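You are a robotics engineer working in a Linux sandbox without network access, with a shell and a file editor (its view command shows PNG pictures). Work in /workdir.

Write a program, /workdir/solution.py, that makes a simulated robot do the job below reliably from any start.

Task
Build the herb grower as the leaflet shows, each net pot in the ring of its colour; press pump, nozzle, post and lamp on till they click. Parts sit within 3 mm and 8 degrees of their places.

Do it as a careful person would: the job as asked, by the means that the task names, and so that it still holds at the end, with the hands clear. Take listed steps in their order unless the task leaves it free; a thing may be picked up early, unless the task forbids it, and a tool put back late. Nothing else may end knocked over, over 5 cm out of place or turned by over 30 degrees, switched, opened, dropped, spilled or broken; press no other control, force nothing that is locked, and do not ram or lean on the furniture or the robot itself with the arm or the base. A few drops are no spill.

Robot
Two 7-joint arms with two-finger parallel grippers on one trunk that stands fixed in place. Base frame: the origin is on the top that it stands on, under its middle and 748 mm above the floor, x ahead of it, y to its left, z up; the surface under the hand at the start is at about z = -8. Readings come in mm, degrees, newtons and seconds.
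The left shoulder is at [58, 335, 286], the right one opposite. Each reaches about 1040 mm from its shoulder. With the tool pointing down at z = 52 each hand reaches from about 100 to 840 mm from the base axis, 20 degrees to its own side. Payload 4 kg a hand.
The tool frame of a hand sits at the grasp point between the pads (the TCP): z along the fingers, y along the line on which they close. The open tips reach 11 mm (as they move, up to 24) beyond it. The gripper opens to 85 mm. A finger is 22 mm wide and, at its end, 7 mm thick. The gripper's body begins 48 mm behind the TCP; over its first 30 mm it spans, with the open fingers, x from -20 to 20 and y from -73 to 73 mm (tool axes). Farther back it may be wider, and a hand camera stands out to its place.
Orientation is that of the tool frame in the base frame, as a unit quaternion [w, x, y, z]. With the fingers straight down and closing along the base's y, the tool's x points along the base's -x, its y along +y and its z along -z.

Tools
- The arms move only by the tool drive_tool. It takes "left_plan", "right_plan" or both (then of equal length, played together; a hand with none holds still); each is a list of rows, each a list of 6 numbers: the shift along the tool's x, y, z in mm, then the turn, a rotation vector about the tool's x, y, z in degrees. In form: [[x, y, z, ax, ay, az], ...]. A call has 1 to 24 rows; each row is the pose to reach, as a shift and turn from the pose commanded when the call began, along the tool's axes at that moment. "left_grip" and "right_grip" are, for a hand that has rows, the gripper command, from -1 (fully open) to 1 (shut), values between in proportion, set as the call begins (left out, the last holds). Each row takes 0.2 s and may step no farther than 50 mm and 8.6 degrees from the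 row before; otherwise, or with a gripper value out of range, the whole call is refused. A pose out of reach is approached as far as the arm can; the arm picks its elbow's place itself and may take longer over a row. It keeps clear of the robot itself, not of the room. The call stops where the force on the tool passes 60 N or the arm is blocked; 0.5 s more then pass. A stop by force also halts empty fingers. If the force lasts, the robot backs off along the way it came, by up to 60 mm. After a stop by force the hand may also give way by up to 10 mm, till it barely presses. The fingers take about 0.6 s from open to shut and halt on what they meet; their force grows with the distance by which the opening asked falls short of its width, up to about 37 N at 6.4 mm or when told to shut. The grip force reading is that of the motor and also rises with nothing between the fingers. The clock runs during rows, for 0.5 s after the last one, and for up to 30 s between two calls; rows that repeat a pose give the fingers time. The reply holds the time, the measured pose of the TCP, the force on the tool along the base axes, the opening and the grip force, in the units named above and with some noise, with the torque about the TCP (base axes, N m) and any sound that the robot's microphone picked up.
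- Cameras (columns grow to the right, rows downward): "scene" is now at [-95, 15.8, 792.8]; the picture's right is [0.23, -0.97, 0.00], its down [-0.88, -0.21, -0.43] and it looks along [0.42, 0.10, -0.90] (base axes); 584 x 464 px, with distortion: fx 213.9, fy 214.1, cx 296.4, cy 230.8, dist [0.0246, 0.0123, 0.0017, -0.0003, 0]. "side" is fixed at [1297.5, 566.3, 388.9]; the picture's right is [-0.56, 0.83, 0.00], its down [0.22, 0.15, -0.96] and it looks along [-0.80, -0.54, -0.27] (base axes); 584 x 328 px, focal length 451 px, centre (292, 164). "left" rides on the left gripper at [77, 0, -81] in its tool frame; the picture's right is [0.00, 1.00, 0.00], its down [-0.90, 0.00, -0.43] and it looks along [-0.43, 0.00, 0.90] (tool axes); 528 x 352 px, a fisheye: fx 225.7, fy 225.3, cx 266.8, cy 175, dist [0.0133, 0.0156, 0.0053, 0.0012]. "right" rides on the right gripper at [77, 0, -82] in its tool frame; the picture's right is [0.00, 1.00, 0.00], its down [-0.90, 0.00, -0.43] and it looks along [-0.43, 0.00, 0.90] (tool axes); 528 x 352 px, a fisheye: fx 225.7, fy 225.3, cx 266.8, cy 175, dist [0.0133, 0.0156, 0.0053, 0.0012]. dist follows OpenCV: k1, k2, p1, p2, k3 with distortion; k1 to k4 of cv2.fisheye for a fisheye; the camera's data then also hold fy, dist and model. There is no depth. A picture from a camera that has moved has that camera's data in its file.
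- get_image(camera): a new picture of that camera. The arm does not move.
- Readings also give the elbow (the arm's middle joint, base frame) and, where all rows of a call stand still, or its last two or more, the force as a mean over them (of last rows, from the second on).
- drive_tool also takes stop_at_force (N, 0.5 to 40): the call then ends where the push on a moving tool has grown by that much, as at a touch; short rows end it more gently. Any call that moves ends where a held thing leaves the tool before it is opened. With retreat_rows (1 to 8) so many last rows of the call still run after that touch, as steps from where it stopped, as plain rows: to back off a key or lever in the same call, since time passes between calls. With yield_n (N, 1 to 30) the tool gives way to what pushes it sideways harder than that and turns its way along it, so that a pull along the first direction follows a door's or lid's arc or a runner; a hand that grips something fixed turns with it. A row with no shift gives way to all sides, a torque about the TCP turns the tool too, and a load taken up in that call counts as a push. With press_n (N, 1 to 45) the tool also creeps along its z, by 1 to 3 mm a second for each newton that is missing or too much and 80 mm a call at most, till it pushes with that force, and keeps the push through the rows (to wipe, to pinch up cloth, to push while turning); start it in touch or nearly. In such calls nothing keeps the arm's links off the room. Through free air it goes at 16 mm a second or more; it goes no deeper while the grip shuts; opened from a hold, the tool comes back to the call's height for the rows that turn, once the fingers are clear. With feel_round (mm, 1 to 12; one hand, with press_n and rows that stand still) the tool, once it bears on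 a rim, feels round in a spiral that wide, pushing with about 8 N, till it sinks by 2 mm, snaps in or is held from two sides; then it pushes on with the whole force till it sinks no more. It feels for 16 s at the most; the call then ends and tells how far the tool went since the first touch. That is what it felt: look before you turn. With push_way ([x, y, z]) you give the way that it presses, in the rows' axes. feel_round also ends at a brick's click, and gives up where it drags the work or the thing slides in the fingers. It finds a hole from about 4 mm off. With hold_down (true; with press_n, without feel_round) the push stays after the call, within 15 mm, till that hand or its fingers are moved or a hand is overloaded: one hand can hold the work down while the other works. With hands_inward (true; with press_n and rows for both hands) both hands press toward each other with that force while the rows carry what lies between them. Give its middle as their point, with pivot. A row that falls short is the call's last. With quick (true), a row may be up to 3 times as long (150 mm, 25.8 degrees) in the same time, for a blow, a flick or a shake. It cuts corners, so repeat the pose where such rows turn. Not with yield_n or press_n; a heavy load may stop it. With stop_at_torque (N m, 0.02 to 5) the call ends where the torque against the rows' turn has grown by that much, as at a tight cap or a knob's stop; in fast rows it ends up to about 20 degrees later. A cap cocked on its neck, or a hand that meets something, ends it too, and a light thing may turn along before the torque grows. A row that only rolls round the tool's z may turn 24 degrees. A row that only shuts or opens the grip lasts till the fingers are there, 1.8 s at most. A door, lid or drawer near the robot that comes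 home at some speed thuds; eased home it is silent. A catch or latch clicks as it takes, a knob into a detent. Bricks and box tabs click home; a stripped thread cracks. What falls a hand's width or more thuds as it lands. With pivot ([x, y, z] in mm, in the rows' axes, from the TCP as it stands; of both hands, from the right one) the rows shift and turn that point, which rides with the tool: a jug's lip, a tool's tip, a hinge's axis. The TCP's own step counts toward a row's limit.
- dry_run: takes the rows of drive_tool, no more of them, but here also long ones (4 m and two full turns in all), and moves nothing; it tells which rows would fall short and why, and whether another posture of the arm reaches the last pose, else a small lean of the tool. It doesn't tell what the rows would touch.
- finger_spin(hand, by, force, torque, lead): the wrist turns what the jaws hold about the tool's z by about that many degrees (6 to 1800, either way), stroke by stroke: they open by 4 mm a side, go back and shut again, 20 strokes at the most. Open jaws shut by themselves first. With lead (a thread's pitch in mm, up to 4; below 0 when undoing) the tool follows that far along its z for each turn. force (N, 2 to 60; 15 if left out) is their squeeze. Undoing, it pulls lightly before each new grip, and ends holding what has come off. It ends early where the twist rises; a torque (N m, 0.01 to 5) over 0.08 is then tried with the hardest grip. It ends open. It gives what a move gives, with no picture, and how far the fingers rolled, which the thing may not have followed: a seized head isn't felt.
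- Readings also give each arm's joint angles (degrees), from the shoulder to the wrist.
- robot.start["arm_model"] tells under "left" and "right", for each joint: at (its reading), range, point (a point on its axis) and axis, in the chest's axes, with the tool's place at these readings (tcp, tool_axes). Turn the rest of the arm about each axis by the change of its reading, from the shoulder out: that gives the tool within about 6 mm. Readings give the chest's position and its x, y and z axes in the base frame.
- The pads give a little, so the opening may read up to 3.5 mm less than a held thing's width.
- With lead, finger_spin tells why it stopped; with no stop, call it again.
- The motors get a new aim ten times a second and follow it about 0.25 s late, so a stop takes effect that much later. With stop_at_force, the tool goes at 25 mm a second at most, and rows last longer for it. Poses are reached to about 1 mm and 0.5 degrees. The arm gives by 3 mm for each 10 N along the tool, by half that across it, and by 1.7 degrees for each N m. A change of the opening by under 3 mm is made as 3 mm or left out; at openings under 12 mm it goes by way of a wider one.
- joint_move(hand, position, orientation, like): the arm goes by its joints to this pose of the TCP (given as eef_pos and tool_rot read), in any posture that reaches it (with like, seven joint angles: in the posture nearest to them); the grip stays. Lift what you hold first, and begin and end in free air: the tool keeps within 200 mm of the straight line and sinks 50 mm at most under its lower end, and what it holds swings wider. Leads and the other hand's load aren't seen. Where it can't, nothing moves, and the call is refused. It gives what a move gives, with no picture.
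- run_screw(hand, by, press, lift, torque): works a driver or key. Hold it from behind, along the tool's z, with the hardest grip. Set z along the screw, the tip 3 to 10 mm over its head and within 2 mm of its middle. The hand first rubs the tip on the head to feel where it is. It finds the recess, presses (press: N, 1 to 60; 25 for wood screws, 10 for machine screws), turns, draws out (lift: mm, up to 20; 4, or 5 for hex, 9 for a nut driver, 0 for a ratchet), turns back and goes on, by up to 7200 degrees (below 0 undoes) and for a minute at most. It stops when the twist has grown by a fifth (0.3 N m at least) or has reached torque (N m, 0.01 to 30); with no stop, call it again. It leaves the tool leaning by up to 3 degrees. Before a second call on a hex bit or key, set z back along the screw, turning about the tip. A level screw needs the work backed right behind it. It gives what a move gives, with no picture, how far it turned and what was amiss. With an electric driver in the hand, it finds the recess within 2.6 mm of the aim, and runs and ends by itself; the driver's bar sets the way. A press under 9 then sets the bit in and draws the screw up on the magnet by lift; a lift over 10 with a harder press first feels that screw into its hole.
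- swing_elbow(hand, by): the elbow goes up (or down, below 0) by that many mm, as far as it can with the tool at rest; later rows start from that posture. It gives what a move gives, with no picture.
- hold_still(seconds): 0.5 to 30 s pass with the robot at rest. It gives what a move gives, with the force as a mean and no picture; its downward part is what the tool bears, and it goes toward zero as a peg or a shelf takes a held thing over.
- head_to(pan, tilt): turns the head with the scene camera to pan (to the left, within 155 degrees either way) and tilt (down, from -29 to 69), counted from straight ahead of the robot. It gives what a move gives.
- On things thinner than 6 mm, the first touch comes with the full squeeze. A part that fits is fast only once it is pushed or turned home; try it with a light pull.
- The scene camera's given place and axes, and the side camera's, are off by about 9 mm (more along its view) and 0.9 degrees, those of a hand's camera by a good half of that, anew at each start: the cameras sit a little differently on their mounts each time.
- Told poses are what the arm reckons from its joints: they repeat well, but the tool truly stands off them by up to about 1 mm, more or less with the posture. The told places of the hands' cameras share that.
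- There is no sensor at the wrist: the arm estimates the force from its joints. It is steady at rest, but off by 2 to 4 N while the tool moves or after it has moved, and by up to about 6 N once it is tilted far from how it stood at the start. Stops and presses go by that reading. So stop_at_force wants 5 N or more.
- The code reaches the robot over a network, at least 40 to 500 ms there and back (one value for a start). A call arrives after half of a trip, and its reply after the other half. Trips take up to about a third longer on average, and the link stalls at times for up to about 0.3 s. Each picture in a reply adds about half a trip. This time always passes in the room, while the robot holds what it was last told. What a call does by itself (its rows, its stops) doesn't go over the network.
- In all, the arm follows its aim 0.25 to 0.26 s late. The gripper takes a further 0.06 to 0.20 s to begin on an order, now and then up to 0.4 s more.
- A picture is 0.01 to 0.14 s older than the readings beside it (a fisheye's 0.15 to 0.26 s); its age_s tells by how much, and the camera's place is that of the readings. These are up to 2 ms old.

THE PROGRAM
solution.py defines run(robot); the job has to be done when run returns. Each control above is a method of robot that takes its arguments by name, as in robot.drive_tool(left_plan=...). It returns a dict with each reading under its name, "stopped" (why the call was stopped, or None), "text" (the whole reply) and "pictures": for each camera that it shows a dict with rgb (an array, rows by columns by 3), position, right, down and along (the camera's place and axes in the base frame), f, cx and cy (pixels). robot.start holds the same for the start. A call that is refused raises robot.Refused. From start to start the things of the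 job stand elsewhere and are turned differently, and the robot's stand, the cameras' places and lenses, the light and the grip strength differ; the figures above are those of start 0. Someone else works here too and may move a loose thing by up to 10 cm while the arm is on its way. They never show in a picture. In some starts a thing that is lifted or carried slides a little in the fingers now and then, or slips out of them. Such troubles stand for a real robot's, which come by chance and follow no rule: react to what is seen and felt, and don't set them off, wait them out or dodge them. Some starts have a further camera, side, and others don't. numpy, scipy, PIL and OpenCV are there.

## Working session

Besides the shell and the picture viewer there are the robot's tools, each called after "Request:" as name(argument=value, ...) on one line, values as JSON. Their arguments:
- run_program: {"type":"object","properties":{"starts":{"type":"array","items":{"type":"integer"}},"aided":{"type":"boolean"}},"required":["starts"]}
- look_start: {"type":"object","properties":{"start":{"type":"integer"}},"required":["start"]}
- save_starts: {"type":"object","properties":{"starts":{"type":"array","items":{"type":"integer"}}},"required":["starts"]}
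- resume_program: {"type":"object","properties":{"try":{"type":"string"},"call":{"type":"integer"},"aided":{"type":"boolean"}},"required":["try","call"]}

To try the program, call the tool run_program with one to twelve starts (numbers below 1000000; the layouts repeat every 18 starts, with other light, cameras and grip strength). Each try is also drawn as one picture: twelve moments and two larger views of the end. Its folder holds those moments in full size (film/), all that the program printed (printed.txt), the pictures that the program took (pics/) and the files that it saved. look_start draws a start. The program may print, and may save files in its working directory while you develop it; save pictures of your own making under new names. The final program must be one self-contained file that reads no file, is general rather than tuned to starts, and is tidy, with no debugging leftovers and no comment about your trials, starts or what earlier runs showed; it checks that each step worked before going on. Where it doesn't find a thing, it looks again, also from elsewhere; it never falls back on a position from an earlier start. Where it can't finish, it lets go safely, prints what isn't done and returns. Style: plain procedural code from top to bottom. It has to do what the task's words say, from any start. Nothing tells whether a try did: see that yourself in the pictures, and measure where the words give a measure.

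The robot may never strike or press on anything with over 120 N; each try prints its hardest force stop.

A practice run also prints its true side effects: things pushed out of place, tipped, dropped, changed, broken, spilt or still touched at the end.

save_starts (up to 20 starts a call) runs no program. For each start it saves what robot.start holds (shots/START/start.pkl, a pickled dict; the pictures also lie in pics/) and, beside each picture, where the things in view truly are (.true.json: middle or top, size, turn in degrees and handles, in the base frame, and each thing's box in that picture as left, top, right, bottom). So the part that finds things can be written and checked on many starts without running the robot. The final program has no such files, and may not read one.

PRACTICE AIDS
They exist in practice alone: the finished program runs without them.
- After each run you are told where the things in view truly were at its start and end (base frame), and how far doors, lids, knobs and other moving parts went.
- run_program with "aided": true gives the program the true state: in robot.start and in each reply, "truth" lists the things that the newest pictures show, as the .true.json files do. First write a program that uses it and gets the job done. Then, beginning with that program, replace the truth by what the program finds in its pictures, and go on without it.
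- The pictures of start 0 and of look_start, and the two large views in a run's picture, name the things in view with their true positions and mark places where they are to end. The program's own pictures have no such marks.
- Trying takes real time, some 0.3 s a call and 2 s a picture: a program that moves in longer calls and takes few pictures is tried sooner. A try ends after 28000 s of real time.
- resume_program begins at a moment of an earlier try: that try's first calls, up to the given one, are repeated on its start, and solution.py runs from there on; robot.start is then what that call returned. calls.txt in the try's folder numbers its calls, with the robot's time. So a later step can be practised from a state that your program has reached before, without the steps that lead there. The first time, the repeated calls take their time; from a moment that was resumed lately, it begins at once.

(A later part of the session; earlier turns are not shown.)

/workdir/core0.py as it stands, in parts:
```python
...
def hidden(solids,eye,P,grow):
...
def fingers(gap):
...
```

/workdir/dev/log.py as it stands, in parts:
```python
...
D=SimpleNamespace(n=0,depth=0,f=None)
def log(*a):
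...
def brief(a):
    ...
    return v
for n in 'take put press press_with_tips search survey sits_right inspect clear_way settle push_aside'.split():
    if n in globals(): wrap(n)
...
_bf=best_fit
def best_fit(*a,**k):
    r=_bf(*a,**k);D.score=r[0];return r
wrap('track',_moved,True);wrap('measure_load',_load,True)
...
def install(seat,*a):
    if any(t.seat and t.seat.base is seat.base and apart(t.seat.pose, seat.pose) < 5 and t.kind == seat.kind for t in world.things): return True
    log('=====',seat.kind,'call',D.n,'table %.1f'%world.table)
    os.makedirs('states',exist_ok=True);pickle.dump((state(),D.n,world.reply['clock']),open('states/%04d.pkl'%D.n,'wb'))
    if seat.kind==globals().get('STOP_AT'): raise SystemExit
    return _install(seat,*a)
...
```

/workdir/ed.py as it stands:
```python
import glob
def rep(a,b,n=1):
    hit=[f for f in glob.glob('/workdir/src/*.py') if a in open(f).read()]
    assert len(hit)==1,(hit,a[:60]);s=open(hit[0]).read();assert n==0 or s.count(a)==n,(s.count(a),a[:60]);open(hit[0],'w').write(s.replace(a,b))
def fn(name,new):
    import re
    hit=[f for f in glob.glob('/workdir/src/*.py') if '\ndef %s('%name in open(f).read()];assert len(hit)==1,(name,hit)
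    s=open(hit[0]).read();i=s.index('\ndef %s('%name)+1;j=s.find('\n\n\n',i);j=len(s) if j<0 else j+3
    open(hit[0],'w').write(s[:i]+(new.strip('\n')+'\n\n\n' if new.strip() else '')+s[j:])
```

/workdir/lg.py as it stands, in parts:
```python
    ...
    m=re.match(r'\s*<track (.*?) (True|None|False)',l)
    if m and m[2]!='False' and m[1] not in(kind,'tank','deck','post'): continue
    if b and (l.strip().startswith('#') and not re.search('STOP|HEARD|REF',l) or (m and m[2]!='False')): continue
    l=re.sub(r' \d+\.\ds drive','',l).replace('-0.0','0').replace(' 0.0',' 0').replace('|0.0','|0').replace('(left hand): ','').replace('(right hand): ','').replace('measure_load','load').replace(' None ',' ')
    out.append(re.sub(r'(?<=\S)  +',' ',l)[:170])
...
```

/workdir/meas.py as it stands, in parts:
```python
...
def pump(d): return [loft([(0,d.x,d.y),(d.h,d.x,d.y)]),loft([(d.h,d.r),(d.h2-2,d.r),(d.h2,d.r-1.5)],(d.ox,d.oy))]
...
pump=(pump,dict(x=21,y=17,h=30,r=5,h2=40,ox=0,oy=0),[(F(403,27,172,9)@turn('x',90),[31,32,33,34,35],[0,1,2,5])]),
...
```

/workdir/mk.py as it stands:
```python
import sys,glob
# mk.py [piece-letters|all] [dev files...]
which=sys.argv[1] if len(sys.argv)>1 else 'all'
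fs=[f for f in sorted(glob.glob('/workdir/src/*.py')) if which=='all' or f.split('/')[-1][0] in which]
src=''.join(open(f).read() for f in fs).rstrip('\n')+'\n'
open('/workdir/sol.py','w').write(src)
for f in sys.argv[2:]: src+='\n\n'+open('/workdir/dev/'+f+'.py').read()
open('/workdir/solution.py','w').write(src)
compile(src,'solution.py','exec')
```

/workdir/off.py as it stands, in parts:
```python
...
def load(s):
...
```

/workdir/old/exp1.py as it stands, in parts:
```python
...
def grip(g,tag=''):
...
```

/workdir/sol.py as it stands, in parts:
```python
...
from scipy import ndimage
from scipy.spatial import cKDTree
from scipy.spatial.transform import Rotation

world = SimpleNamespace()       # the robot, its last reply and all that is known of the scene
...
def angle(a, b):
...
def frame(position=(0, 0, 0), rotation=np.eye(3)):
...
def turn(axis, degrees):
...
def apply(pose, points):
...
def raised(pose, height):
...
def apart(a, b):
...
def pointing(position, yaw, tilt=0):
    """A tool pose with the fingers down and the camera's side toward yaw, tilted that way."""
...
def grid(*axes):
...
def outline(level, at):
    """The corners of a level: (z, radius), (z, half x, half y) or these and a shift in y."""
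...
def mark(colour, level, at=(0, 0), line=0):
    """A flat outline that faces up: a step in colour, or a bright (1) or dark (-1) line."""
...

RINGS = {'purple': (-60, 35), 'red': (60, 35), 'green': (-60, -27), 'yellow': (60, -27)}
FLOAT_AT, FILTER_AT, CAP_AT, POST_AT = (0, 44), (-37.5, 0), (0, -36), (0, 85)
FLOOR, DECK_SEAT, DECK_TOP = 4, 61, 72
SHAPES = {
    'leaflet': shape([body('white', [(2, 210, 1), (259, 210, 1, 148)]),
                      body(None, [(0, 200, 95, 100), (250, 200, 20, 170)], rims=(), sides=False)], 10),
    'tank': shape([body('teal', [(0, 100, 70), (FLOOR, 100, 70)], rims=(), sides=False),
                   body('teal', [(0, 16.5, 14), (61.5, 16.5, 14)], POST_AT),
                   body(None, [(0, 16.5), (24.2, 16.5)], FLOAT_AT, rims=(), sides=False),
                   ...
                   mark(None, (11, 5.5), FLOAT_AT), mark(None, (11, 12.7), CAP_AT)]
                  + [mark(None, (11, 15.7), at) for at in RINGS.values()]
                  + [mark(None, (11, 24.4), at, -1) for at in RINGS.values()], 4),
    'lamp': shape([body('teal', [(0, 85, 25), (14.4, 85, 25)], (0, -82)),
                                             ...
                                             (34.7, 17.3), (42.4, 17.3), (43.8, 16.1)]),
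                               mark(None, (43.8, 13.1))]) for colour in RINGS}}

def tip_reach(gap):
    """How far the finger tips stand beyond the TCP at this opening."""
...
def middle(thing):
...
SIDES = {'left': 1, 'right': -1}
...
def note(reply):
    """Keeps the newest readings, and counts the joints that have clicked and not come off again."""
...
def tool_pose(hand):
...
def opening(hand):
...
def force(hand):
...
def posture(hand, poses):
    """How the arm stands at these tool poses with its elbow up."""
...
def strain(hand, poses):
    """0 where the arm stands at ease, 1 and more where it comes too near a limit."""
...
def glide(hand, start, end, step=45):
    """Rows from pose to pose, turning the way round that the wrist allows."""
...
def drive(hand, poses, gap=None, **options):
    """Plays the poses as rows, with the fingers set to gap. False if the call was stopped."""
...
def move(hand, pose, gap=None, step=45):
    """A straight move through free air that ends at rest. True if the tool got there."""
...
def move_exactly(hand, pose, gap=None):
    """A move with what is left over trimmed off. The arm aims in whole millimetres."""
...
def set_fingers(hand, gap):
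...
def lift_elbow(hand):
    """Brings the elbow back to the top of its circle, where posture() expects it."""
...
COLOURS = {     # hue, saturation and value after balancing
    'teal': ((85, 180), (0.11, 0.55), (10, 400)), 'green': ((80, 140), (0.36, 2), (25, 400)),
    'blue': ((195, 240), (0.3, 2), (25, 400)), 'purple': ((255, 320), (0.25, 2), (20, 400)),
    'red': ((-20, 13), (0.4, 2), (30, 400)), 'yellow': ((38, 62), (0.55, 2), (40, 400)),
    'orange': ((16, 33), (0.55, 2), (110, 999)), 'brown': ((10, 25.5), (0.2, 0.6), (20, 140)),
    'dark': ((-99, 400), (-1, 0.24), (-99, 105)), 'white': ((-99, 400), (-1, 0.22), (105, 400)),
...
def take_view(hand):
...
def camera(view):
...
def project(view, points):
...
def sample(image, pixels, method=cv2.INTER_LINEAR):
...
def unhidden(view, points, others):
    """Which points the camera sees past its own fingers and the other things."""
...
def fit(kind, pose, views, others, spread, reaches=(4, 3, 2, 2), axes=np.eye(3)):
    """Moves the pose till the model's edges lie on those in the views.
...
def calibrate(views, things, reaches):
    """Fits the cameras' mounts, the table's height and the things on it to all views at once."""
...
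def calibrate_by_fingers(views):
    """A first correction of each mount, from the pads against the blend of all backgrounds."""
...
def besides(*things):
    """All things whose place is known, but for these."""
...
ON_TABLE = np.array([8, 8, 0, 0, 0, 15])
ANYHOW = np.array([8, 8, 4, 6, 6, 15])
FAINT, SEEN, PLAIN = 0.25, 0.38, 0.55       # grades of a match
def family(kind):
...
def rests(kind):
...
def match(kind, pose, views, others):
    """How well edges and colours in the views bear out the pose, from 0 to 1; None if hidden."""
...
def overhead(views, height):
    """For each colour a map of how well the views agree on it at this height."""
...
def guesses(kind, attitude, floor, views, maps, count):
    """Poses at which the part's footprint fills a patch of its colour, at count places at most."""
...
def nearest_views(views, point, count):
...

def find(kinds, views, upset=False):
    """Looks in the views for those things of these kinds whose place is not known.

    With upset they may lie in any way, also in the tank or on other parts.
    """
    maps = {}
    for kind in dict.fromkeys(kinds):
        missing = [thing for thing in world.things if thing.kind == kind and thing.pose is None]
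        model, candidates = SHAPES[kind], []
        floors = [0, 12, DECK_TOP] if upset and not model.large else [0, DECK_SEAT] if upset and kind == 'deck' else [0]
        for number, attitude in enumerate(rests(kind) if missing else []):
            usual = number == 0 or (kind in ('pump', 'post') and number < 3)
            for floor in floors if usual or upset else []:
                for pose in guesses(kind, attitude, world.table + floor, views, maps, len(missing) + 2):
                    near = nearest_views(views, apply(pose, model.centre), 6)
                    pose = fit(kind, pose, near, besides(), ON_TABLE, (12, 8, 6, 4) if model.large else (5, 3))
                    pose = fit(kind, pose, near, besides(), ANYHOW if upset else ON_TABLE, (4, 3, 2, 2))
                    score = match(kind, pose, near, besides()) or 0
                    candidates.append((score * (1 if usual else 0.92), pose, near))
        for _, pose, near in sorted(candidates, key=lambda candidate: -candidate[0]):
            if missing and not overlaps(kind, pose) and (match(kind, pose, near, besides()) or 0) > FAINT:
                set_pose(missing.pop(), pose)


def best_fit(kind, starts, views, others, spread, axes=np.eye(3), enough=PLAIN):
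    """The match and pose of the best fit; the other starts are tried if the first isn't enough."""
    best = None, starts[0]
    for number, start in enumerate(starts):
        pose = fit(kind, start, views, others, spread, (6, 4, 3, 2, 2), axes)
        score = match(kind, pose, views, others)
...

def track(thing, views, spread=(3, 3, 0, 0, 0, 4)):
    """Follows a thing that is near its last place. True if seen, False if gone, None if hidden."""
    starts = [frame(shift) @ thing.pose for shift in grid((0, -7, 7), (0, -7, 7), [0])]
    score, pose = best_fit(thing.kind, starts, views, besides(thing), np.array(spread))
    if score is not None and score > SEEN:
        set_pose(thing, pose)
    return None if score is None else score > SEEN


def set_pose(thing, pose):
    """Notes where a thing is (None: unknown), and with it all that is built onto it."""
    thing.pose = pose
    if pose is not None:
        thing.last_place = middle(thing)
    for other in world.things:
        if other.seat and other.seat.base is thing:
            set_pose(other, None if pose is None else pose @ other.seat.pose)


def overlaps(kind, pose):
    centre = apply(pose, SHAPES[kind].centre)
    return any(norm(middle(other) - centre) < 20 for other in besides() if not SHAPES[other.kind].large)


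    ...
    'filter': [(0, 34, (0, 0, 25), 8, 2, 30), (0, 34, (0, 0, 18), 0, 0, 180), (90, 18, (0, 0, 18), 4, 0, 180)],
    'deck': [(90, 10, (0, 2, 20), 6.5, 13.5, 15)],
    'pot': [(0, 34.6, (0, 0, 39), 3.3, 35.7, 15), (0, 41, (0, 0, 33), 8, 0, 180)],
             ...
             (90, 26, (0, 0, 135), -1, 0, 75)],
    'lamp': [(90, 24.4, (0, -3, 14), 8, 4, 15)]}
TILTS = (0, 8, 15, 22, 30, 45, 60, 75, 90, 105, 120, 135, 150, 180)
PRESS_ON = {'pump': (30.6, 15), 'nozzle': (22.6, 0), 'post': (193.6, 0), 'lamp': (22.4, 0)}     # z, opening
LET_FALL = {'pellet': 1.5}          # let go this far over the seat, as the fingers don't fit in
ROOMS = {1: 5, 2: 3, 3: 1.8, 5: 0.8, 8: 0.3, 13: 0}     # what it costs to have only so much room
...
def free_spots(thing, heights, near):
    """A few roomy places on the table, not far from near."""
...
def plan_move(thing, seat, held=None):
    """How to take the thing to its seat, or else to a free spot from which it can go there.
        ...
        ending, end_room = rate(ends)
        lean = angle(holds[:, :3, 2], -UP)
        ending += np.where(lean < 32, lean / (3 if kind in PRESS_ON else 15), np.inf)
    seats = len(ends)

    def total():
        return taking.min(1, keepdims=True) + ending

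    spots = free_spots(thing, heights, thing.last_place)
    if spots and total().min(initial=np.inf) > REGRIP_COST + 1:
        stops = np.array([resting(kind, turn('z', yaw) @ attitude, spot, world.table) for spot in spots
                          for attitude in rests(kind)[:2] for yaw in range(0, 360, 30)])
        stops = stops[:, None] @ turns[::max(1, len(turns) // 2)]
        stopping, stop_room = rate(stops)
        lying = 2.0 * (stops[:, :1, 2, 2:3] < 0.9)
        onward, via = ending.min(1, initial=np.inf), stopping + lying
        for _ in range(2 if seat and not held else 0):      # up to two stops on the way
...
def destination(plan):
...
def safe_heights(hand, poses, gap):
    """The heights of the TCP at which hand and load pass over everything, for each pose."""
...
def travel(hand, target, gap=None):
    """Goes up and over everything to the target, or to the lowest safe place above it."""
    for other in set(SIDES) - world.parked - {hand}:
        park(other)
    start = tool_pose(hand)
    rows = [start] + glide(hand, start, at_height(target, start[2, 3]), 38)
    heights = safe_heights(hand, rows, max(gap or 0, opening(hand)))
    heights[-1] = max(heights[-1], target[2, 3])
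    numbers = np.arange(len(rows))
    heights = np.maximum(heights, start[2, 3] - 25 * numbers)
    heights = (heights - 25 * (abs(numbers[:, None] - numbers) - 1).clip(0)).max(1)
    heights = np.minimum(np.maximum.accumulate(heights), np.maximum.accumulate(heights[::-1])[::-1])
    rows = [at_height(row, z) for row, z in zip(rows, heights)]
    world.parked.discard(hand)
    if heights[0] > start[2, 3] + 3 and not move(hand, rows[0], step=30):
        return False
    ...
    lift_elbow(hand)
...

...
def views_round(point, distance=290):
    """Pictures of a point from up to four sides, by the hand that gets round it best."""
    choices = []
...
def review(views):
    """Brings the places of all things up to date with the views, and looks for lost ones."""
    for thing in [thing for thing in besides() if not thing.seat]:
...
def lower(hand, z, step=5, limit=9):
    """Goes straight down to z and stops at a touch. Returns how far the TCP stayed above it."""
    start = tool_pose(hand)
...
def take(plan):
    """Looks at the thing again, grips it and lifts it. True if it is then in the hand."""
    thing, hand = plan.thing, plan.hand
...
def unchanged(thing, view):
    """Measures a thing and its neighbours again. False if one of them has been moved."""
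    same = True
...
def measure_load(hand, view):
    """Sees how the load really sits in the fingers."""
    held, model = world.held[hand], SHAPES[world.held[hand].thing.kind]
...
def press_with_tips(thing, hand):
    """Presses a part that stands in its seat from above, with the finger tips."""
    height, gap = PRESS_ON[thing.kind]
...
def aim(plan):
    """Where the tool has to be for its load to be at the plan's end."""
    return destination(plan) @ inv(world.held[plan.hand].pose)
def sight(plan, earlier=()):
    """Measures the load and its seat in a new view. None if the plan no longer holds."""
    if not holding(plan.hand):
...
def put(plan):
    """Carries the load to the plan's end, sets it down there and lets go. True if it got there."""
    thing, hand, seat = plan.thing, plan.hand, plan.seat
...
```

```bash
cd /workdir
python - <<'EOF'
from ed import *
rep("from scipy.spatial import cKDTree\n","from scipy.optimize import linear_sum_assignment\n")
rep("'deck': [(90, 10, (0, 2, 20), 6.5, 13.5, 15)]","'deck': [(90, 10, (0, 2, 20), 6.5, 13.5, 45)]")
rep("'lamp': [(90, 24.4, (0, -3, 14), 8, 4, 15)]","'lamp': [(90, 24.8, (0, -3, 14), 8, 4, 45)]")
rep("LET_FALL = {'pellet': 1.5}","LET_FALL = {'pellet': 2}")
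rep("free_spots(thing, heights, thing.last_place)","free_spots(thing, heights, thing.last_pose[:3, 3])")
fn('find','''
def find(kinds, views, upset=False):
    """Looks in the views for those things of these kinds whose place is not known.

    With upset they may lie in any way, also in the tank, on other parts or in a seat.
    """
    maps = {}
    for kind in dict.fromkeys(kinds):
        missing = [thing for thing in lost() if thing.kind == kind]
        model, starts, candidates = SHAPES[kind], [], []
        floors = [DECK_SEAT] if kind == 'deck' else [] if kind in ('tank', 'leaflet') else [10, DECK_TOP]
        for number, attitude in enumerate(rests(kind) if missing else []):
            usual = number == 0 or (kind in ('pump', 'post') and number < 3)
            for floor in [0] + floors if upset else [0] if usual else []:
                poses = guesses(kind, attitude, world.table + floor, views, maps, len(missing) + 2)
                starts += [(pose, 1 if usual else 0.92) for pose in poses]
        if missing and upset:
            starts += [(thing.last_pose, 1.1) for thing in missing]
            starts += [(place(seat), 1) for seat in world.steps
                       if family(seat.kind) == family(kind) and seat.base.pose is not None]
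        for pose, odds in starts:
            near = nearest_views(views, apply(pose, model.centre), 6)
            pose = fit(kind, pose, near, besides(), ON_TABLE, (12, 8, 6, 4) if model.large else (5, 3))
            pose = fit(kind, pose, near, besides(), ANYHOW if upset and floors else ON_TABLE, (4, 3, 2, 2))
            candidates.append((odds * (match(kind, pose, near, besides()) or 0), pose, near))
        for _, pose, near in sorted(candidates, key=lambda candidate: -candidate[0]):
            if missing and not overlaps(kind, pose) and (match(kind, pose, near, besides()) or 0) > FAINT:
                set_pose(missing.pop(), pose)
''')
fn('track','''
def track(thing, views, spread=(3, 3, 0, 0, 0, 4)):
    """Follows a thing that is near its last place. Returns the match, which is 1 if it is hidden."""
    starts = [frame(shift) @ thing.pose for shift in grid((0, -7, 7), (0, -7, 7), [0])]
    score, pose = best_fit(thing.kind, starts, views, besides(thing), np.array(spread))
    if score is not None and score > SEEN:
        set_pose(thing, pose)
    return 1 if score is None else score
''')
rep("        thing.last_place = middle(thing)\n","        thing.last_pose = pose\n")
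rep("""def overlaps(kind, pose):""",'''def place(seat):
    return seat.base.pose @ seat.pose


def named(kind):
    return next(thing for thing in world.things if thing.kind == kind)


def grower():
    """The part by which the grower is followed: the tank, and the deck once that covers it."""
    return named('deck') if named('tank').seat else named('tank')


def lost():
    held = [load.thing for load in world.held.values() if load]
    return [t for t in world.things if t.pose is None and not t.seat and not any(t is h for h in held)]


def ring_colours(views):
    """The colour that is printed round each hole of the deck."""
    deck, hues = named('deck'), []
    for at in RINGS:
        ring, plate = [apply(deck.pose, outline((11, radius), at)) for radius in (24.4, 19.5)]
        ratios = [np.ones(3)]
        for view in nearest_views(views, middle(deck), 5):
            on, off = [sample(view.rgb, project(view, points)[None])[0] + 9 for points in (ring, plate)]
            ratios += list((on / off)[unhidden(view, ring, besides(deck))])
        hues.append(cv2.cvtColor(np.float32([[np.median(ratios, axis=0)]]), cv2.COLOR_RGB2HSV)[0, 0, 0])
    misfit = np.subtract.outer(hues, [np.mean(COLOURS[colour][0]) for colour in POT_COLOURS])
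    return [POT_COLOURS[k] for k in linear_sum_assignment(abs((misfit + 180) % 360 - 180))[1]]


def overlaps(kind, pose):''')
rep("RINGS = {'purple': (-60, 35), 'red': (60, 35), 'green': (-60, -27), 'yellow': (60, -27)}","POT_COLOURS = ('purple', 'red', 'green', 'yellow')\nRINGS = ((-60, 35), (60, 35), (-60, -27), (60, -27))")
rep("for at in RINGS.values()]\n                  + [mark(None, (11, 24.4), at, -1) for at in RINGS.values()]","for at in RINGS]\n                  + [mark(None, (11, 24.4), at, -1) for at in RINGS]")
rep("]) for colour in RINGS}}","]) for colour in POT_COLOURS}}")
EOF
cat > src/g_skills.py <<'EOF'
# ---------------------------------------------------------------- going and looking

SURVEY = {      # x, y, yaw and tilt of the tool for a look at the whole table
    'right': [(470, -230, 135, 5), (560, -280, 75, 15), (430, -200, -10, 25), (540, -60, -55, 20),
              (660, -120, 0, 20), (630, 90, 25, 20), (480, 120, 90, 30)],
    'left': [(470, 370, -135, 5), (480, 470, -80, 15), (690, 430, -45, 25), (400, 400, 10, 25),
             (700, 240, 0, 25), (540, 200, 55, 20), (630, 50, -25, 20), (480, 20, -90, 30)]}


def at_height(pose, z):
    return raised(pose, z - pose[2, 3])


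def travel(hand, target, gap=None):
    """Goes up and over everything to the target, or to the lowest safe place above it.

    The other arm makes way first.
    """
    for other in set(SIDES) - world.parked - {hand}:
        park(other)
    start = tool_pose(hand)
    rows = [start] + glide(hand, start, at_height(target, start[2, 3]), 38)
    heights = safe_heights(hand, rows, max(gap or 0, opening(hand)))
    heights[-1] = max(heights[-1], target[2, 3])
    numbers = np.arange(len(rows))
    heights = np.maximum(heights, start[2, 3] - 25 * numbers)
    heights = (heights - 25 * (abs(numbers[:, None] - numbers) - 1).clip(0)).max(1)
    heights = np.minimum(np.maximum.accumulate(heights), np.maximum.accumulate(heights[::-1])[::-1])
    rows = [at_height(row, z) for row, z in zip(rows, heights)]
    world.parked.discard(hand)
    if heights[0] > start[2, 3] + 3 and not move(hand, rows[0], step=30):
        return False
    arrived = drive(hand, rows[1:] + rows[-1:], gap) and apart(tool_pose(hand), rows[-1]) < 15
    lift_elbow(hand)
    return arrived


def park(hand):
    side = SIDES[hand]
    for _ in range(2):
        if hand in world.parked or travel(hand, pointing((400, 540 * side, 300), -50 * side)):
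            break
        holding(hand)
    world.parked.add(hand)


def survey_views():
    views = []
    for hand, stops in SURVEY.items():
        for x, y, yaw, tilt in stops:
            travel(hand, pointing((x, y, 300), yaw, tilt), None if holding(hand) else 85)
            views.append(take_view(hand))
    return views


def views_round(point, distance=270):
    """Pictures of a point from up to four sides, by the hand that gets round it best."""
    choices = []
    for hand in SIDES:
        poses = np.array([pointing(point, yaw, tilt) @ frame((0.43 * distance - 77, 0, 81 - 0.9 * distance))
                          for yaw, tilt in grid(range(0, 360, 20), (0, 15, 30))])
        poses[:, 2, 3] = np.maximum(poses[:, 2, 3], safe_heights(hand, poses, 85))
        poses = poses[strain(hand, poses) < 0.9]
        eyes, chosen = (poses @ (77, 0, -81, 1))[:, :2], []
        spacing = norm(eyes - point[:2], axis=1)
        while len(chosen) < 4 and spacing.max(initial=0) > 45:
            chosen.append(spacing.argmax())
            spacing = norm(eyes[:, None] - eyes[chosen], axis=2).min(1)
        merit = len(chosen) - 0.5 * (hand in world.parked) - 2 * bool(world.held[hand])
        choices.append((merit, hand, sorted(poses[chosen], key=lambda pose: posture(hand, pose).roll)))
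    _, hand, poses = max(choices, key=lambda choice: choice[0])
    views = []
    for pose in poses:
        travel(hand, pose, None if holding(hand) else 85)
        views.append(take_view(hand))
    return views


def review(views):
    """Brings the places of all things up to date with the views, and looks for lost ones."""
    for built in (False, True):
        for thing in [thing for thing in besides() if bool(thing.seat) == built]:
            centre = middle(thing)
            near = [view for view in nearest_views(views, centre, 5) if norm(camera(view)[:3, 3] - centre) < 450]
            if len(near) < 2 or (built and family(thing.kind) not in ('dome', 'cap')):
                continue
            if not sits_right(thing, thing.seat, near) if built else track(thing, near) < SEEN:
                if built:
                    thing.seat.done, thing.seat = False, None
                set_pose(thing, None)
        find([thing.kind for thing in lost()], views, upset=True)


def search(thing):
    """Looks round where the thing was last, and then all over the table if it is still missing."""
    x, y, _ = apply(thing.last_pose, SHAPES[thing.kind].centre)
    review(views_round(np.array([x, y, world.table + 35])))
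    if thing.pose is None:
        review(survey_views())


def survey():
    """Finds the table and the parts, and how the hand cameras really sit. Returns the views."""
    for hand in SIDES:
        move(hand, at_height(tool_pose(hand), 330))
    views = survey_views()
    calibrate_by_fingers(views)
    kinds = [thing.kind for thing in world.things]
    for _ in range(2):
        for thing in world.things:
            thing.pose = None
        find(['tank', 'deck', 'lamp'], views)
        calibrate(views, besides(), (6, 4, 3, 2))
    find(['leaflet'], views)
    find(kinds, views)
    calibrate(views, besides(named('leaflet')), (3, 2, 2))
    labels, _ = ndimage.label(ndimage.binary_opening(overhead(views, world.table)['wood'] > 0.7, iterations=3))
    cells = np.argwhere(labels == np.bincount(labels[labels > 0], minlength=2).argmax())
    world.table_top = cv2.fillConvexPoly(np.zeros(labels.shape, np.uint8), cv2.convexHull(cells[:, ::-1]), 1) > 0
    return views


def unchanged(thing, view):
    """Measures a thing and its neighbours again. False if one of them has been moved."""
    same = True
    for other in [thing] + [t for t in besides(thing) if not t.seat]:
        before, model = middle(other), SHAPES[other.kind]
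        if norm(before - middle(thing)) < model.radius + 100:
            if newly_missed(other, track(other, [view]), SEEN if other is thing else FAINT):
                search(other)
                return False
            same &= norm(before - middle(other)) < (10 if model.large else 5)
    return same


def newly_missed(thing, score, least):
    """Whether a thing fails to show, though it did the last time that it was looked for."""
    before, thing.missed = thing.missed, score < least
    return thing.missed and (not before or score < 0.12)


def sits_right(thing, seat, views):
    """Whether the views show the part in its seat, and not just near it."""
    goal, others = place(seat), besides(thing)
    snug, _ = best_fit(thing.kind, [goal], views, others, np.array([1, 1, 0.3, 0.3, 0.3, 1]))
    starts = [raised(goal @ tilt, 5) for tilt in [frame()] + [turn(a, t) for a in 'xy' for t in (-15, 15)]]
    loose, _ = best_fit(thing.kind, starts, views, others, np.array([3, 3, 0.3, 1, 1, 1]), enough=1)
    return snug is None or snug > max(0.3, (loose or 0) - 0.1)


# ---------------------------------------------------------------- taking and putting

SQUEEZES = {'filter': 4, 'pot': 4.5, 'pellet': 4, 'dome': 4}       # the rest get the full grip
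PEEKS = {'deck': (-90, 0, -20), 'lamp': (0, 40, 0)}     # from where the load doesn't hide the seat
RIMS = {        # how far over its seat a part is held up if it misses the opening
    'pump': 8, 'nozzle': 13, 'float': 21, 'filter': 8, 'deck': 20, 'pot': 32, 'pellet': 38,
    'dome': 18, 'cap': 8, 'post': 33, 'lamp': 17}


def lower(hand, z, step=5, limit=9):
    """Goes straight down to z and stops at a touch. Returns how far the TCP stayed above it."""
    start = tool_pose(hand)
    end = at_height(start, z)
    drive(hand, glide(hand, start, end, step) + [end], stop_at_force=limit)
    return tool_pose(hand)[2, 3] - z


def rise(hand):
    pose = tool_pose(hand)
    return move(hand, at_height(pose, max(safe_heights(hand, [pose], opening(hand))[0], pose[2, 3] + 30)), step=25)


def holding(hand):
    """Whether the hand still has its load. One that has slipped out is left to come to rest."""
    held = world.held[hand]
    if held:
        held.thing.last_pose = tool_pose(hand) @ held.pose
        if opening(hand) < held.empty + 0.8:
            world.held[hand] = None
            note(world.robot.hold_still(seconds=3))
    return bool(world.held[hand])


def take(plan):
    """Looks at the thing again, grips it and lifts it. True if it is then in the hand."""
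    thing, hand = plan.thing, plan.hand
    if not travel(hand, raised(thing.pose @ plan.grip, 55), 85) or not unchanged(thing, take_view(hand)):
        return False
    grasp = thing.pose @ plan.grip
    move_exactly(hand, at_height(grasp, tool_pose(hand)[2, 3] - 5), plan.take_gap)
    if lower(hand, grasp[2, 3]) < 2:
        empty = max(0, plan.width - SQUEEZES.get(family(thing.kind), 9))
        set_fingers(hand, empty)
        if max(plan.width - 3.6, empty + 0.8) < opening(hand) < plan.width + 2.5:
            world.held[hand] = SimpleNamespace(thing=thing, hand=hand, width=plan.width, empty=empty,
                                               pose=inv(tool_pose(hand)) @ thing.pose)
            thing.pose, thing.missed = None, False
            rise(hand)
            return holding(hand)
        set_fingers(hand, plan.take_gap)
    rise(hand)
    search(thing)
    return False


def measure_load(hand, view):
    """Sees how the load really sits in the fingers."""
    held, model = world.held[hand], SHAPES[world.held[hand].thing.kind]
    bare = SimpleNamespace(**{**vars(view), 'loads': []})
    pad = view.tool @ frame((0, 0, tip_reach(held.width) - 8))
    starts = [raised(pad @ turn('y', tilt) @ inv(pad) @ view.tool @ held.pose, -slide)
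              for slide in (0, 4, 8, 13, -4) for tilt in (0, -8, 8)]
    loose = 1 if model.large else 2
    spread = np.array([1, 0.6, 1.5, 0.4 * loose, loose, 0.5])
    score, pose = best_fit(held.thing.kind, starts, [bare], besides(), spread, view.tool[:3, :3], 0.75)
    if (score or 0) > SEEN:
        held.pose = inv(view.tool) @ pose
        view.loads = [(model, pose)]


def aim(plan):
    """Where the tool has to be for its load to be at the plan's end."""
    return destination(plan) @ inv(world.held[plan.hand].pose)


def sight(plan, earlier=()):
    """Measures the load and its seat in a new view. None if the plan no longer holds."""
    if not holding(plan.hand):
        return None
    view, before = take_view(plan.hand), aim(plan)
    measure_load(plan.hand, view)
    if plan.seat and newly_missed(plan.seat.base, see_base(plan.seat, [view, *earlier]), SEEN):
        rise(plan.hand)
        search(grower())
        return None
    return view if apart(before, aim(plan)) < 25 and angle(before[:3, 2], aim(plan)[:3, 2]) < 12 else None


def see_base(seat, views):
    return track(seat.base, views, (1.5, 1.5, 0.2, 0, 0, 0.3) if seat.kind == 'lamp' else (3, 3, 0.7, 0, 0, 2))


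def press(hand, deepest, limit, guided=-np.inf):
    """Pushes down in steps, giving way sideways, till it clicks or the force reaches the limit.

    Below the height guided the part is in its opening, and the push may be full.
    """
    clicks, rest, lead = world.clicks, force(hand), 0
    for _ in range(30):
        now, push = tool_pose(hand), force(hand)[2]
        if world.clicks > clicks or push > (51 if now[2, 3] < guided else limit) or now[2, 3] < deepest:
            break
        step = np.r_[0.1 * (force(hand) - rest)[:2], -3 if push < 42 else -2]
        if not drive(hand, 2 * [frame(step) @ now]):
            return
        lead += tool_pose(hand)[2, 3] - now[2, 3] - step[2]
    if lead > 3:
        now = tool_pose(hand)
        drive(hand, glide(hand, now, raised(now, lead - 1), 8))


def press_with_tips(thing, hand):
    """Presses a part that stands in its seat from above, with the finger tips."""
    height, gap = PRESS_ON[thing.kind]
    x = tool_pose(hand)[:3, 0]
    target = pointing(apply(thing.pose, (0, 0, height + tip_reach(gap))), np.degrees(np.arctan2(x[1], x[0])))
    move_exactly(hand, raised(target, 30), gap)
    if lower(hand, target[2, 3] - 2, 2.5, 7) < 15:
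        press(hand, target[2, 3] - 4, 51)
    move(hand, raised(target, 45), step=20)


def set_in(plan, end):
    """Lowers the load from just over the opening into its seat, by touch. True if it is in."""
    hand, kind, z = plan.hand, plan.thing.kind, end[2, 3]
    rim = RIMS[family(kind)]
    move_exactly(hand, raised(end, rim + 4))
    short = lower(hand, z - 2, 2.5, 7) - 2
    if short > rim + 2.5 or not holding(hand):
        return False
    if kind in PRESS_ON:
        if world.clicks < plan.seat.clicks:
            press(hand, z - 4, 22, z + rim - 3)
        return world.clicks >= plan.seat.clicks or tool_pose(hand)[2, 3] < z + rim - 4
    if short > 2.5:
        press(hand, z + 1.5, 11)
    return tool_pose(hand)[2, 3] < z + 3.5


def put(plan):
    """Carries the load to the plan's end, sets it down there and lets go. True if it got there."""
    thing, hand, seat = plan.thing, plan.hand, plan.seat
    rim = RIMS[family(thing.kind)] if seat else 5
    peeks = seat and thing.kind in PEEKS
    arrived = travel(hand, raised(aim(plan), rim + 22) @ frame(PEEKS[thing.kind] if peeks else (0, 0, 0)))
    first = sight(plan)
    if not first or not arrived:
        return False
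    move(hand, at_height(aim(plan), tool_pose(hand)[2, 3]))
    for nudge in [(0, 0, 0), (0, 0, 0), (1.5, 0, 0), (-1.5, 0, 0), (0, 1.5, 0), (0, -1.5, 0)]:
        if holding(hand):
            move(hand, raised(aim(plan), rim + 8), step=20)
        if not sight(plan, [first] if peeks else []):
            return False
        if not seat:
            move(hand, raised(aim(plan), rim + 4))
            lower(hand, aim(plan)[2, 3] - 2.5, 2.5, 6)
        if (not seat or set_in(plan, frame(nudge) @ aim(plan))) and holding(hand):
            set_fingers(hand, plan.end_gap)
            world.held[hand] = None
            set_pose(thing, place(seat) if seat else thing.last_pose)
            rise(hand)
            return True
    rise(hand)
    return False


EOF
cat > src/h_main.py <<'EOF'
# ---------------------------------------------------------------- the job

def leaflet_steps(colours):
    """The seats in the leaflet's order, each with the number of clicks heard once it is filled."""
    tank, deck, post = named('tank'), named('deck'), named('post')
    steps = [('pump', tank, (0, 0, FLOOR)), ('nozzle', tank, (0, 0, FLOOR + 31.3)),
             ('float', tank, FLOAT_AT + (FLOOR,)), ('filter', tank, FILTER_AT + (FLOOR,)),
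             ('deck', tank, (0, 0, DECK_SEAT))]
    steps += [(colour + ' pot', deck, at + (-20.3,)) for colour, at in zip(colours, RINGS)]
    steps += [('pellet', deck, at + (-16.3,)) for at in RINGS]
    steps += [('dome', deck, at + (14.7,)) for at in RINGS]
    steps += [('cap', deck, CAP_AT + (3.1,)), ('post', deck, POST_AT + (-31.8,)), ('lamp', post, (0, 0, 177))]
    clicks = np.cumsum([kind in PRESS_ON for kind, _, _ in steps])
    return [SimpleNamespace(kind=kind, base=base, pose=frame(at), clicks=count, done=False, tries=0)
            for (kind, base, at), count in zip(steps, clicks)]


def confirm(thing, seat, hand):
    """Presses the part home if it has not clicked yet, and checks that it sits in its seat."""
    if thing.kind in PRESS_ON and world.clicks < seat.clicks:
        press_with_tips(thing, hand)
    views = [take_view(hand)]
    see_base(seat, views)
    if not sits_right(thing, seat, views):
        views = views_round(middle(thing))
        see_base(seat, views)
        if not sits_right(thing, seat, views):
            set_pose(thing, None)
            review(views)
            return
    if thing.kind not in PRESS_ON or world.clicks >= seat.clicks:
        seat.done = True
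        if thing.kind == 'deck':
            seat.base.seat = SimpleNamespace(base=thing, pose=inv(seat.pose))
        else:
            thing.seat = seat
        set_pose(thing, place(seat))


def install(seat):
    """One try at filling the seat. It may end with the part only put down for a better grip."""
    held = next((world.held[hand] for hand in SIDES if holding(hand)), None)
    loose = [thing for thing in world.things if thing.kind == seat.kind and not thing.seat]
    known = [thing for thing in loose if thing.pose is not None]
    if grower().pose is None or not (held or known):
        search(grower() if grower().pose is None else loose[0])
        return
    if held:
        plans = [plan_move(held.thing, seat if held.thing.kind == seat.kind else None, held)]
    else:
        plans = [plan_move(thing, seat) for thing in known]
    plan = min(filter(None, plans), key=lambda plan: plan.cost, default=None)
    if plan is None:
        search(held.thing if held else known[0])
    elif (held or take(plan)) and put(plan):
        if plan.seat:
            confirm(plan.thing, seat, plan.hand)
    elif plan.thing.pose is None and not holding(plan.hand):
        search(plan.thing)


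def run(robot):
    kinds = ['tank', 'deck', 'lamp', 'leaflet', 'post', 'pump', 'filter', 'nozzle', 'cap']
    kinds += [colour + ' pot' for colour in POT_COLOURS] + ['float'] + 4 * ['pellet'] + 4 * ['dome']
    vars(world).update(
        robot=robot, reply=robot.start, clicks=0, table=-5.0, parked={'right'}, steps=[],
        mount={hand: frame() for hand in SIDES}, casts={hand: [] for hand in SIDES},
        held={hand: None for hand in SIDES},
        things=[SimpleNamespace(kind=kind, pose=None, seat=None, missed=False, last_pose=frame((550, 100, 0)))
                for kind in kinds])
    views = survey()
    world.steps = world.steps or leaflet_steps(ring_colours(views))
    while True:
        seat = next((seat for seat in world.steps if not seat.done), None)
        if seat is None or seat.tries > 12:
            break
        seat.tries += 1
        install(seat)
    for hand in SIDES:
        park(hand)
    if seat:
        print('Not done:', seat.kind)
EOF
python - <<'EOF'
s=open('dev/log.py').read()
i=s.index("    if any(t.seat and");j=s.index("\n",i)+1;s=s[:i]+s[j:]
s=s.replace("sits_right inspect","confirm")
s=s.replace("r=_bf(*a,**k);D.score=r[0];return r","r=_bf(*a,**k);D.prev=getattr(D,'score',None);D.score=r[0];return r\nwrap('sits_right',lambda a,pre:[1] if pre is None else brief(D.prev)+' '+brief(D.score),True)")
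open('dev/log.py','w').write(s)
s=open('lg.py').read()
s=s.replace("m=re.match(r'\\s*<track (.*?) (True|None|False)',l)","m=re.match(r'\\s*<track (.*?) ([01][.0-9]*) ',l);bad=m and float(m[2])<.38")
s=s.replace("m[2]!='False'","not bad").replace(".replace(' 0.0',' 0')",".replace(' 0.0 ',' 0 ')").replace("'>sits'","'>confirm','<confirm'")
open('lg.py','w').write(s)
EOF
python mk.py all log; python -m pyflakes sol.py 2>&1 | head
```

```text
python3.13: No module named pyflakes
```

Request:
run_program(starts=[1,2,3,5,8,12])

```text
start 1: the program ran to its end; ended at 941 s after 523 calls; force stops 0; side effects: none; picture: runs/014_start1/film.png
truly, at the start (base frame, mm): herb grower tank middle [444.0, 68.0, 26.0], turned 45.0 degrees; filter block middle [759.0, 121.0, 8.0], turned 160.0 degrees; level float middle [620.0, 285.0, 32.0], turned 50.0 degrees; planting deck middle [606.0, 480.0, 5.0], turned -121.0 degrees; green net pot middle [852.0, 252.0, 14.0], turned -36.0 degrees; peat pellet middle [567.0, -39.0, 17.0], turned 140.0 degrees; seedling dome middle [706.0, 144.0, 7.0], turned 50.0 degrees; yellow net pot middle [791.0, 202.0, 14.0], turned -55.0 degrees; peat pellet middle [669.0, 102.0, 17.0], turned 145.0 degrees; seedling dome middle [609.0, 121.0, 7.0], turned 140.0 degrees; purple net pot middle [424.0, -142.0, 14.0], turned -41.0 degrees; peat pellet middle [541.0, -70.0, 17.0], turned 140.0 degrees; seedling dome middle [468.0, -187.0, 7.0], turned 58.0 degrees; red net pot middle [707.0, 65.0, 14.0], turned -124.0 degrees; peat pellet middle [511.0, -132.0, 17.0], turned -179.0 degrees; seedling dome middle [563.0, 159.0, 7.0], turned 140.0 degrees
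truly, at the end (base frame, mm): herb grower tank middle [443.0, 65.0, 26.0], turned 46.0 degrees; filter block middle [427.0, 28.0, 12.0], turned -134.0 degrees; level float middle [422.0, 86.0, 36.0], turned 31.0 degrees; planting deck middle [453.0, 55.0, 66.0], turned 46.0 degrees; green net pot middle [430.0, -8.0, 55.0], turned -4.0 degrees; peat pellet middle [470.0, 122.0, 62.0], turned 152.0 degrees; seedling dome middle [515.0, 79.0, 83.0], turned -83.0 degrees; yellow net pot middle [515.0, 79.0, 55.0], turned -34.0 degrees; peat pellet middle [515.0, 78.0, 62.0], turned 90.0 degrees; seedling dome middle [470.0, 122.0, 83.0], turned 153.0 degrees; purple net pot middle [386.0, 35.0, 55.0], turned -42.0 degrees; peat pellet middle [386.0, 36.0, 62.0], turned 65.0 degrees; seedling dome middle [386.0, 35.0, 83.0], turned 117.0 degrees; red net pot middle [470.0, 122.0, 55.0], turned 145.0 degrees; peat pellet middle [431.0, -8.0, 62.0], turned -167.0 degrees; seedling dome middle [430.0, -9.0, 83.0], turned 12.0 degrees

start 2: the program ran to its end; ended at 862 s after 465 calls; force stops 0; side effects: none; picture: runs/014_start2/film.png
truly, at the start (base frame, mm): herb grower tank middle [538.0, -131.0, 30.0], turned 96.0 degrees; filter block middle [648.0, 186.0, 12.0], turned -174.0 degrees; level float middle [541.0, 148.0, 36.0], turned -169.0 degrees; planting deck middle [299.0, 219.0, 9.0], turned -159.0 degrees; green net pot middle [632.0, 322.0, 18.0], turned -7.0 degrees; peat pellet middle [691.0, -131.0, 21.0], turned 120.0 degrees; seedling dome middle [636.0, 130.0, 11.0], turned 96.0 degrees; yellow net pot middle [646.0, 241.0, 18.0], turned 5.0 degrees; peat pellet middle [695.0, -38.0, 21.0], turned -84.0 degrees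; seedling dome middle [582.0, 32.0, 11.0], turned -169.0 degrees; purple net pot middle [646.0, -298.0, 18.0], turned 4.0 degrees; peat pellet middle [705.0, -218.0, 21.0], turned -104.0 degrees; seedling dome middle [556.0, -283.0, 11.0], turned 99.0 degrees; red net pot middle [654.0, 68.0, 18.0], turned 2.0 degrees; peat pellet middle [710.0, -290.0, 21.0], turned -96.0 degrees; seedling dome middle [520.0, 23.0, 11.0], turned -173.0 degrees
truly, at the end (base frame, mm): herb grower tank middle [537.0, -133.0, 30.0], turned 96.0 degrees; filter block middle [554.0, -168.0, 16.0], turned 96.0 degrees; level float middle [506.0, -136.0, 40.0], turned 156.0 degrees; planting deck middle [551.0, -131.0, 70.0], turned 96.0 degrees; green net pot middle [585.0, -189.0, 59.0], turned 0.0 degrees; peat pellet middle [584.0, -189.0, 66.0], turned -91.0 degrees; seedling dome middle [572.0, -69.0, 87.0], turned 139.0 degrees; yellow net pot middle [573.0, -69.0, 59.0], turned -14.0 degrees; peat pellet middle [573.0, -69.0, 66.0], turned -11.0 degrees; seedling dome middle [510.0, -75.0, 87.0], turned 76.0 degrees; purple net pot middle [523.0, -195.0, 59.0], turned -22.0 degrees; peat pellet middle [510.0, -75.0, 66.0], turned 30.0 degrees; seedling dome middle [523.0, -195.0, 87.0], turned 90.0 degrees; red net pot middle [510.0, -75.0, 59.0], turned 13.0 degrees; peat pellet middle [522.0, -195.0, 66.0], turned -18.0 degrees; seedling dome middle [585.0, -188.0, 87.0], turned -4.0 degrees

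start 3: the program ran to its end; ended at 973 s after 458 calls; force stops 0; side effects: none; picture: runs/014_start3/film.png
truly, at the start (base frame, mm): herb grower tank middle [457.0, 32.0, 31.0], turned 84.0 degrees; filter block middle [672.0, 317.0, 13.0], turned 178.0 degrees; level float middle [671.0, 246.0, 37.0], turned -175.0 degrees; planting deck middle [372.0, 450.0, 11.0], turned -96.0 degrees; green net pot middle [678.0, 446.0, 19.0], turned 25.0 degrees; peat pellet middle [607.0, -63.0, 23.0], turned -114.0 degrees; seedling dome middle [616.0, 262.0, 13.0], turned 89.0 degrees; yellow net pot middle [663.0, 379.0, 19.0], turned -4.0 degrees; peat pellet middle [560.0, 284.0, 23.0], turned -170.0 degrees; seedling dome middle [554.0, 183.0, 13.0], turned 179.0 degrees; purple net pot middle [547.0, -127.0, 19.0], turned -1.0 degrees; peat pellet middle [648.0, -12.0, 23.0], turned 13.0 degrees; seedling dome middle [487.0, -135.0, 13.0], turned 89.0 degrees; red net pot middle [618.0, 190.0, 19.0], turned -3.0 degrees; peat pellet middle [619.0, -134.0, 23.0], turned 42.0 degrees; seedling dome middle [496.0, 177.0, 13.0], turned 179.0 degrees
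truly, at the end (base frame, mm): herb grower tank middle [459.0, 34.0, 31.0], turned 84.0 degrees; filter block middle [468.0, -5.0, 17.0], turned 84.0 degrees; level float middle [428.0, 37.0, 41.0], turned -158.0 degrees; planting deck middle [473.0, 32.0, 72.0], turned 84.0 degrees; green net pot middle [494.0, -31.0, 60.0], turned 7.0 degrees; peat pellet middle [494.0, -31.0, 68.0], turned -125.0 degrees; seedling dome middle [445.0, 95.0, 89.0], turned 0.0 degrees; yellow net pot middle [506.0, 88.0, 60.0], turned -35.0 degrees; peat pellet middle [431.0, -23.0, 68.0], turned 178.0 degrees; seedling dome middle [494.0, -31.0, 89.0], turned 73.0 degrees; purple net pot middle [431.0, -23.0, 60.0], turned 45.0 degrees; peat pellet middle [507.0, 89.0, 68.0], turned -15.0 degrees; seedling dome middle [431.0, -23.0, 89.0], turned -99.0 degrees; red net pot middle [445.0, 96.0, 60.0], turned -19.0 degrees; peat pellet middle [445.0, 96.0, 68.0], turned -149.0 degrees; seedling dome middle [506.0, 88.0, 89.0], turned 49.0 degrees

start 5: the program ran to its end; ended at 989 s after 542 calls; force stops 0; side effects: none; picture: runs/014_start5/film.png
truly, at the start (base frame, mm): herb grower tank middle [515.0, -139.0, 30.0], turned 95.0 degrees; filter block middle [629.0, 192.0, 12.0], turned -168.0 degrees; level float middle [446.0, 106.0, 36.0], turned -167.0 degrees; planting deck middle [356.0, 230.0, 9.0], turned 106.0 degrees; green net pot middle [589.0, 331.0, 18.0], turned 8.0 degrees; peat pellet middle [643.0, -97.0, 21.0], turned -165.0 degrees; seedling dome middle [586.0, 127.0, 11.0], turned 103.0 degrees; yellow net pot middle [607.0, 252.0, 18.0], turned 14.0 degrees; peat pellet middle [535.0, 126.0, 21.0], turned -167.0 degrees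; seedling dome middle [555.0, 25.0, 11.0], turned -165.0 degrees; purple net pot middle [658.0, -285.0, 18.0], turned 37.0 degrees; peat pellet middle [696.0, -217.0, 21.0], turned 39.0 degrees; seedling dome middle [683.0, -150.0, 11.0], turned -178.0 degrees; red net pot middle [632.0, 69.0, 18.0], turned -70.0 degrees; peat pellet middle [710.0, -260.0, 21.0], turned 95.0 degrees; seedling dome middle [488.0, 10.0, 11.0], turned 178.0 degrees
truly, at the end (base frame, mm): herb grower tank middle [508.0, -138.0, 30.0], turned 96.0 degrees; filter block middle [525.0, -174.0, 16.0], turned 96.0 degrees; level float middle [477.0, -141.0, 40.0], turned 50.0 degrees; planting deck middle [521.0, -136.0, 70.0], turned 96.0 degrees; green net pot middle [554.0, -194.0, 59.0], turned -105.0 degrees; peat pellet middle [492.0, -200.0, 66.0], turned -68.0 degrees; seedling dome middle [542.0, -74.0, 87.0], turned 119.0 degrees; yellow net pot middle [542.0, -74.0, 59.0], turned -99.0 degrees; peat pellet middle [542.0, -74.0, 66.0], turned -114.0 degrees; seedling dome middle [553.0, -194.0, 87.0], turned 160.0 degrees; purple net pot middle [492.0, -200.0, 59.0], turned 22.0 degrees; peat pellet middle [479.0, -79.0, 66.0], turned 15.0 degrees; seedling dome middle [480.0, -79.0, 87.0], turned -91.0 degrees; red net pot middle [480.0, -79.0, 59.0], turned -59.0 degrees; peat pellet middle [554.0, -194.0, 66.0], turned -159.0 degrees; seedling dome middle [492.0, -200.0, 87.0], turned -20.0 degrees

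start 8: the program ran to its end; ended at 647 s after 357 calls; force stops 0; side effects: none; picture: runs/014_start8/film.png
truly, at the start (base frame, mm): herb grower tank middle [496.0, 27.0, 32.0], turned 103.0 degrees; filter block middle [620.0, 302.0, 14.0], turned 20.0 degrees; level float middle [411.0, 283.0, 38.0], turned -164.0 degrees; planting deck middle [227.0, 376.0, 11.0], turned -96.0 degrees; green net pot middle [576.0, 461.0, 20.0], turned 5.0 degrees; peat pellet middle [643.0, 55.0, 23.0], turned 171.0 degrees; seedling dome middle [568.0, 276.0, 13.0], turned 102.0 degrees; yellow net pot middle [604.0, 374.0, 20.0], turned 16.0 degrees; peat pellet middle [517.0, 276.0, 23.0], turned -168.0 degrees; seedling dome middle [526.0, 186.0, 13.0], turned -168.0 degrees; purple net pot middle [616.0, -142.0, 20.0], turned 23.0 degrees; peat pellet middle [663.0, -76.0, 23.0], turned 20.0 degrees; seedling dome middle [532.0, -140.0, 13.0], turned 102.0 degrees; red net pot middle [604.0, 219.0, 20.0], turned -11.0 degrees; peat pellet middle [694.0, -157.0, 23.0], turned 107.0 degrees; seedling dome middle [454.0, 170.0, 13.0], turned -168.0 degrees
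truly, at the end (base frame, mm): herb grower tank middle [498.0, 19.0, 32.0], turned 103.0 degrees; filter block middle [620.0, 302.0, 14.0], turned 20.0 degrees; level float middle [411.0, 283.0, 38.0], turned -164.0 degrees; planting deck middle [227.0, 376.0, 11.0], turned -96.0 degrees; green net pot middle [576.0, 461.0, 20.0], turned 5.0 degrees; peat pellet middle [643.0, 55.0, 23.0], turned 171.0 degrees; seedling dome middle [568.0, 276.0, 13.0], turned 102.0 degrees; yellow net pot middle [604.0, 374.0, 20.0], turned 16.0 degrees; peat pellet middle [517.0, 276.0, 23.0], turned -168.0 degrees; seedling dome middle [526.0, 186.0, 13.0], turned -168.0 degrees; purple net pot middle [616.0, -142.0, 20.0], turned 23.0 degrees; peat pellet middle [663.0, -76.0, 23.0], turned 20.0 degrees; seedling dome middle [532.0, -140.0, 13.0], turned 102.0 degrees; red net pot middle [604.0, 219.0, 20.0], turned -11.0 degrees; peat pellet middle [694.0, -157.0, 23.0], turned 107.0 degrees; seedling dome middle [454.0, 170.0, 13.0], turned -168.0 degrees
Not done: nozzle

start 12: the program ran to its end; ended at 642 s after 390 calls; force stops 0; side effects: herb grower pump is still touched; picture: runs/014_start12/film.png
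truly, at the start (base frame, mm): herb grower tank middle [461.0, -144.0, 26.0], turned 106.0 degrees; filter block middle [592.0, 186.0, 8.0], turned -161.0 degrees; level float middle [624.0, 3.0, 32.0], turned 9.0 degrees; planting deck middle [252.0, 188.0, 6.0], turned -85.0 degrees; green net pot middle [557.0, 309.0, 14.0], turned 49.0 degrees; peat pellet middle [589.0, -70.0, 18.0], turned -168.0 degrees; seedling dome middle [572.0, 126.0, 8.0], turned 101.0 degrees; yellow net pot middle [563.0, 238.0, 14.0], turned 21.0 degrees; peat pellet middle [521.0, 127.0, 18.0], turned -169.0 degrees; seedling dome middle [510.0, 15.0, 8.0], turned -173.0 degrees; purple net pot middle [625.0, -294.0, 14.0], turned 18.0 degrees; peat pellet middle [629.0, -104.0, 18.0], turned -177.0 degrees; seedling dome middle [529.0, -289.0, 8.0], turned 101.0 degrees; red net pot middle [598.0, 58.0, 14.0], turned -6.0 degrees; peat pellet middle [682.0, -290.0, 18.0], turned 97.0 degrees; seedling dome middle [440.0, 9.0, 8.0], turned 126.0 degrees
truly, at the end (base frame, mm): herb grower tank middle [461.0, -144.0, 26.0], turned 106.0 degrees; filter block middle [592.0, 186.0, 8.0], turned -161.0 degrees; level float middle [624.0, 3.0, 32.0], turned 9.0 degrees; planting deck middle [252.0, 188.0, 6.0], turned -85.0 degrees; green net pot middle [557.0, 309.0, 14.0], turned 49.0 degrees; peat pellet middle [589.0, -70.0, 18.0], turned -168.0 degrees; seedling dome middle [572.0, 126.0, 8.0], turned 101.0 degrees; yellow net pot middle [563.0, 238.0, 14.0], turned 21.0 degrees; peat pellet middle [521.0, 127.0, 18.0], turned -169.0 degrees; seedling dome middle [510.0, 15.0, 8.0], turned -173.0 degrees; purple net pot middle [625.0, -294.0, 14.0], turned 18.0 degrees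; peat pellet middle [629.0, -104.0, 18.0], turned -177.0 degrees; seedling dome middle [529.0, -289.0, 8.0], turned 101.0 degrees; red net pot middle [598.0, 58.0, 14.0], turned -6.0 degrees; peat pellet middle [682.0, -290.0, 18.0], turned 97.0 degrees; seedling dome middle [440.0, 9.0, 8.0], turned 126.0 degrees
Not done: pump
```

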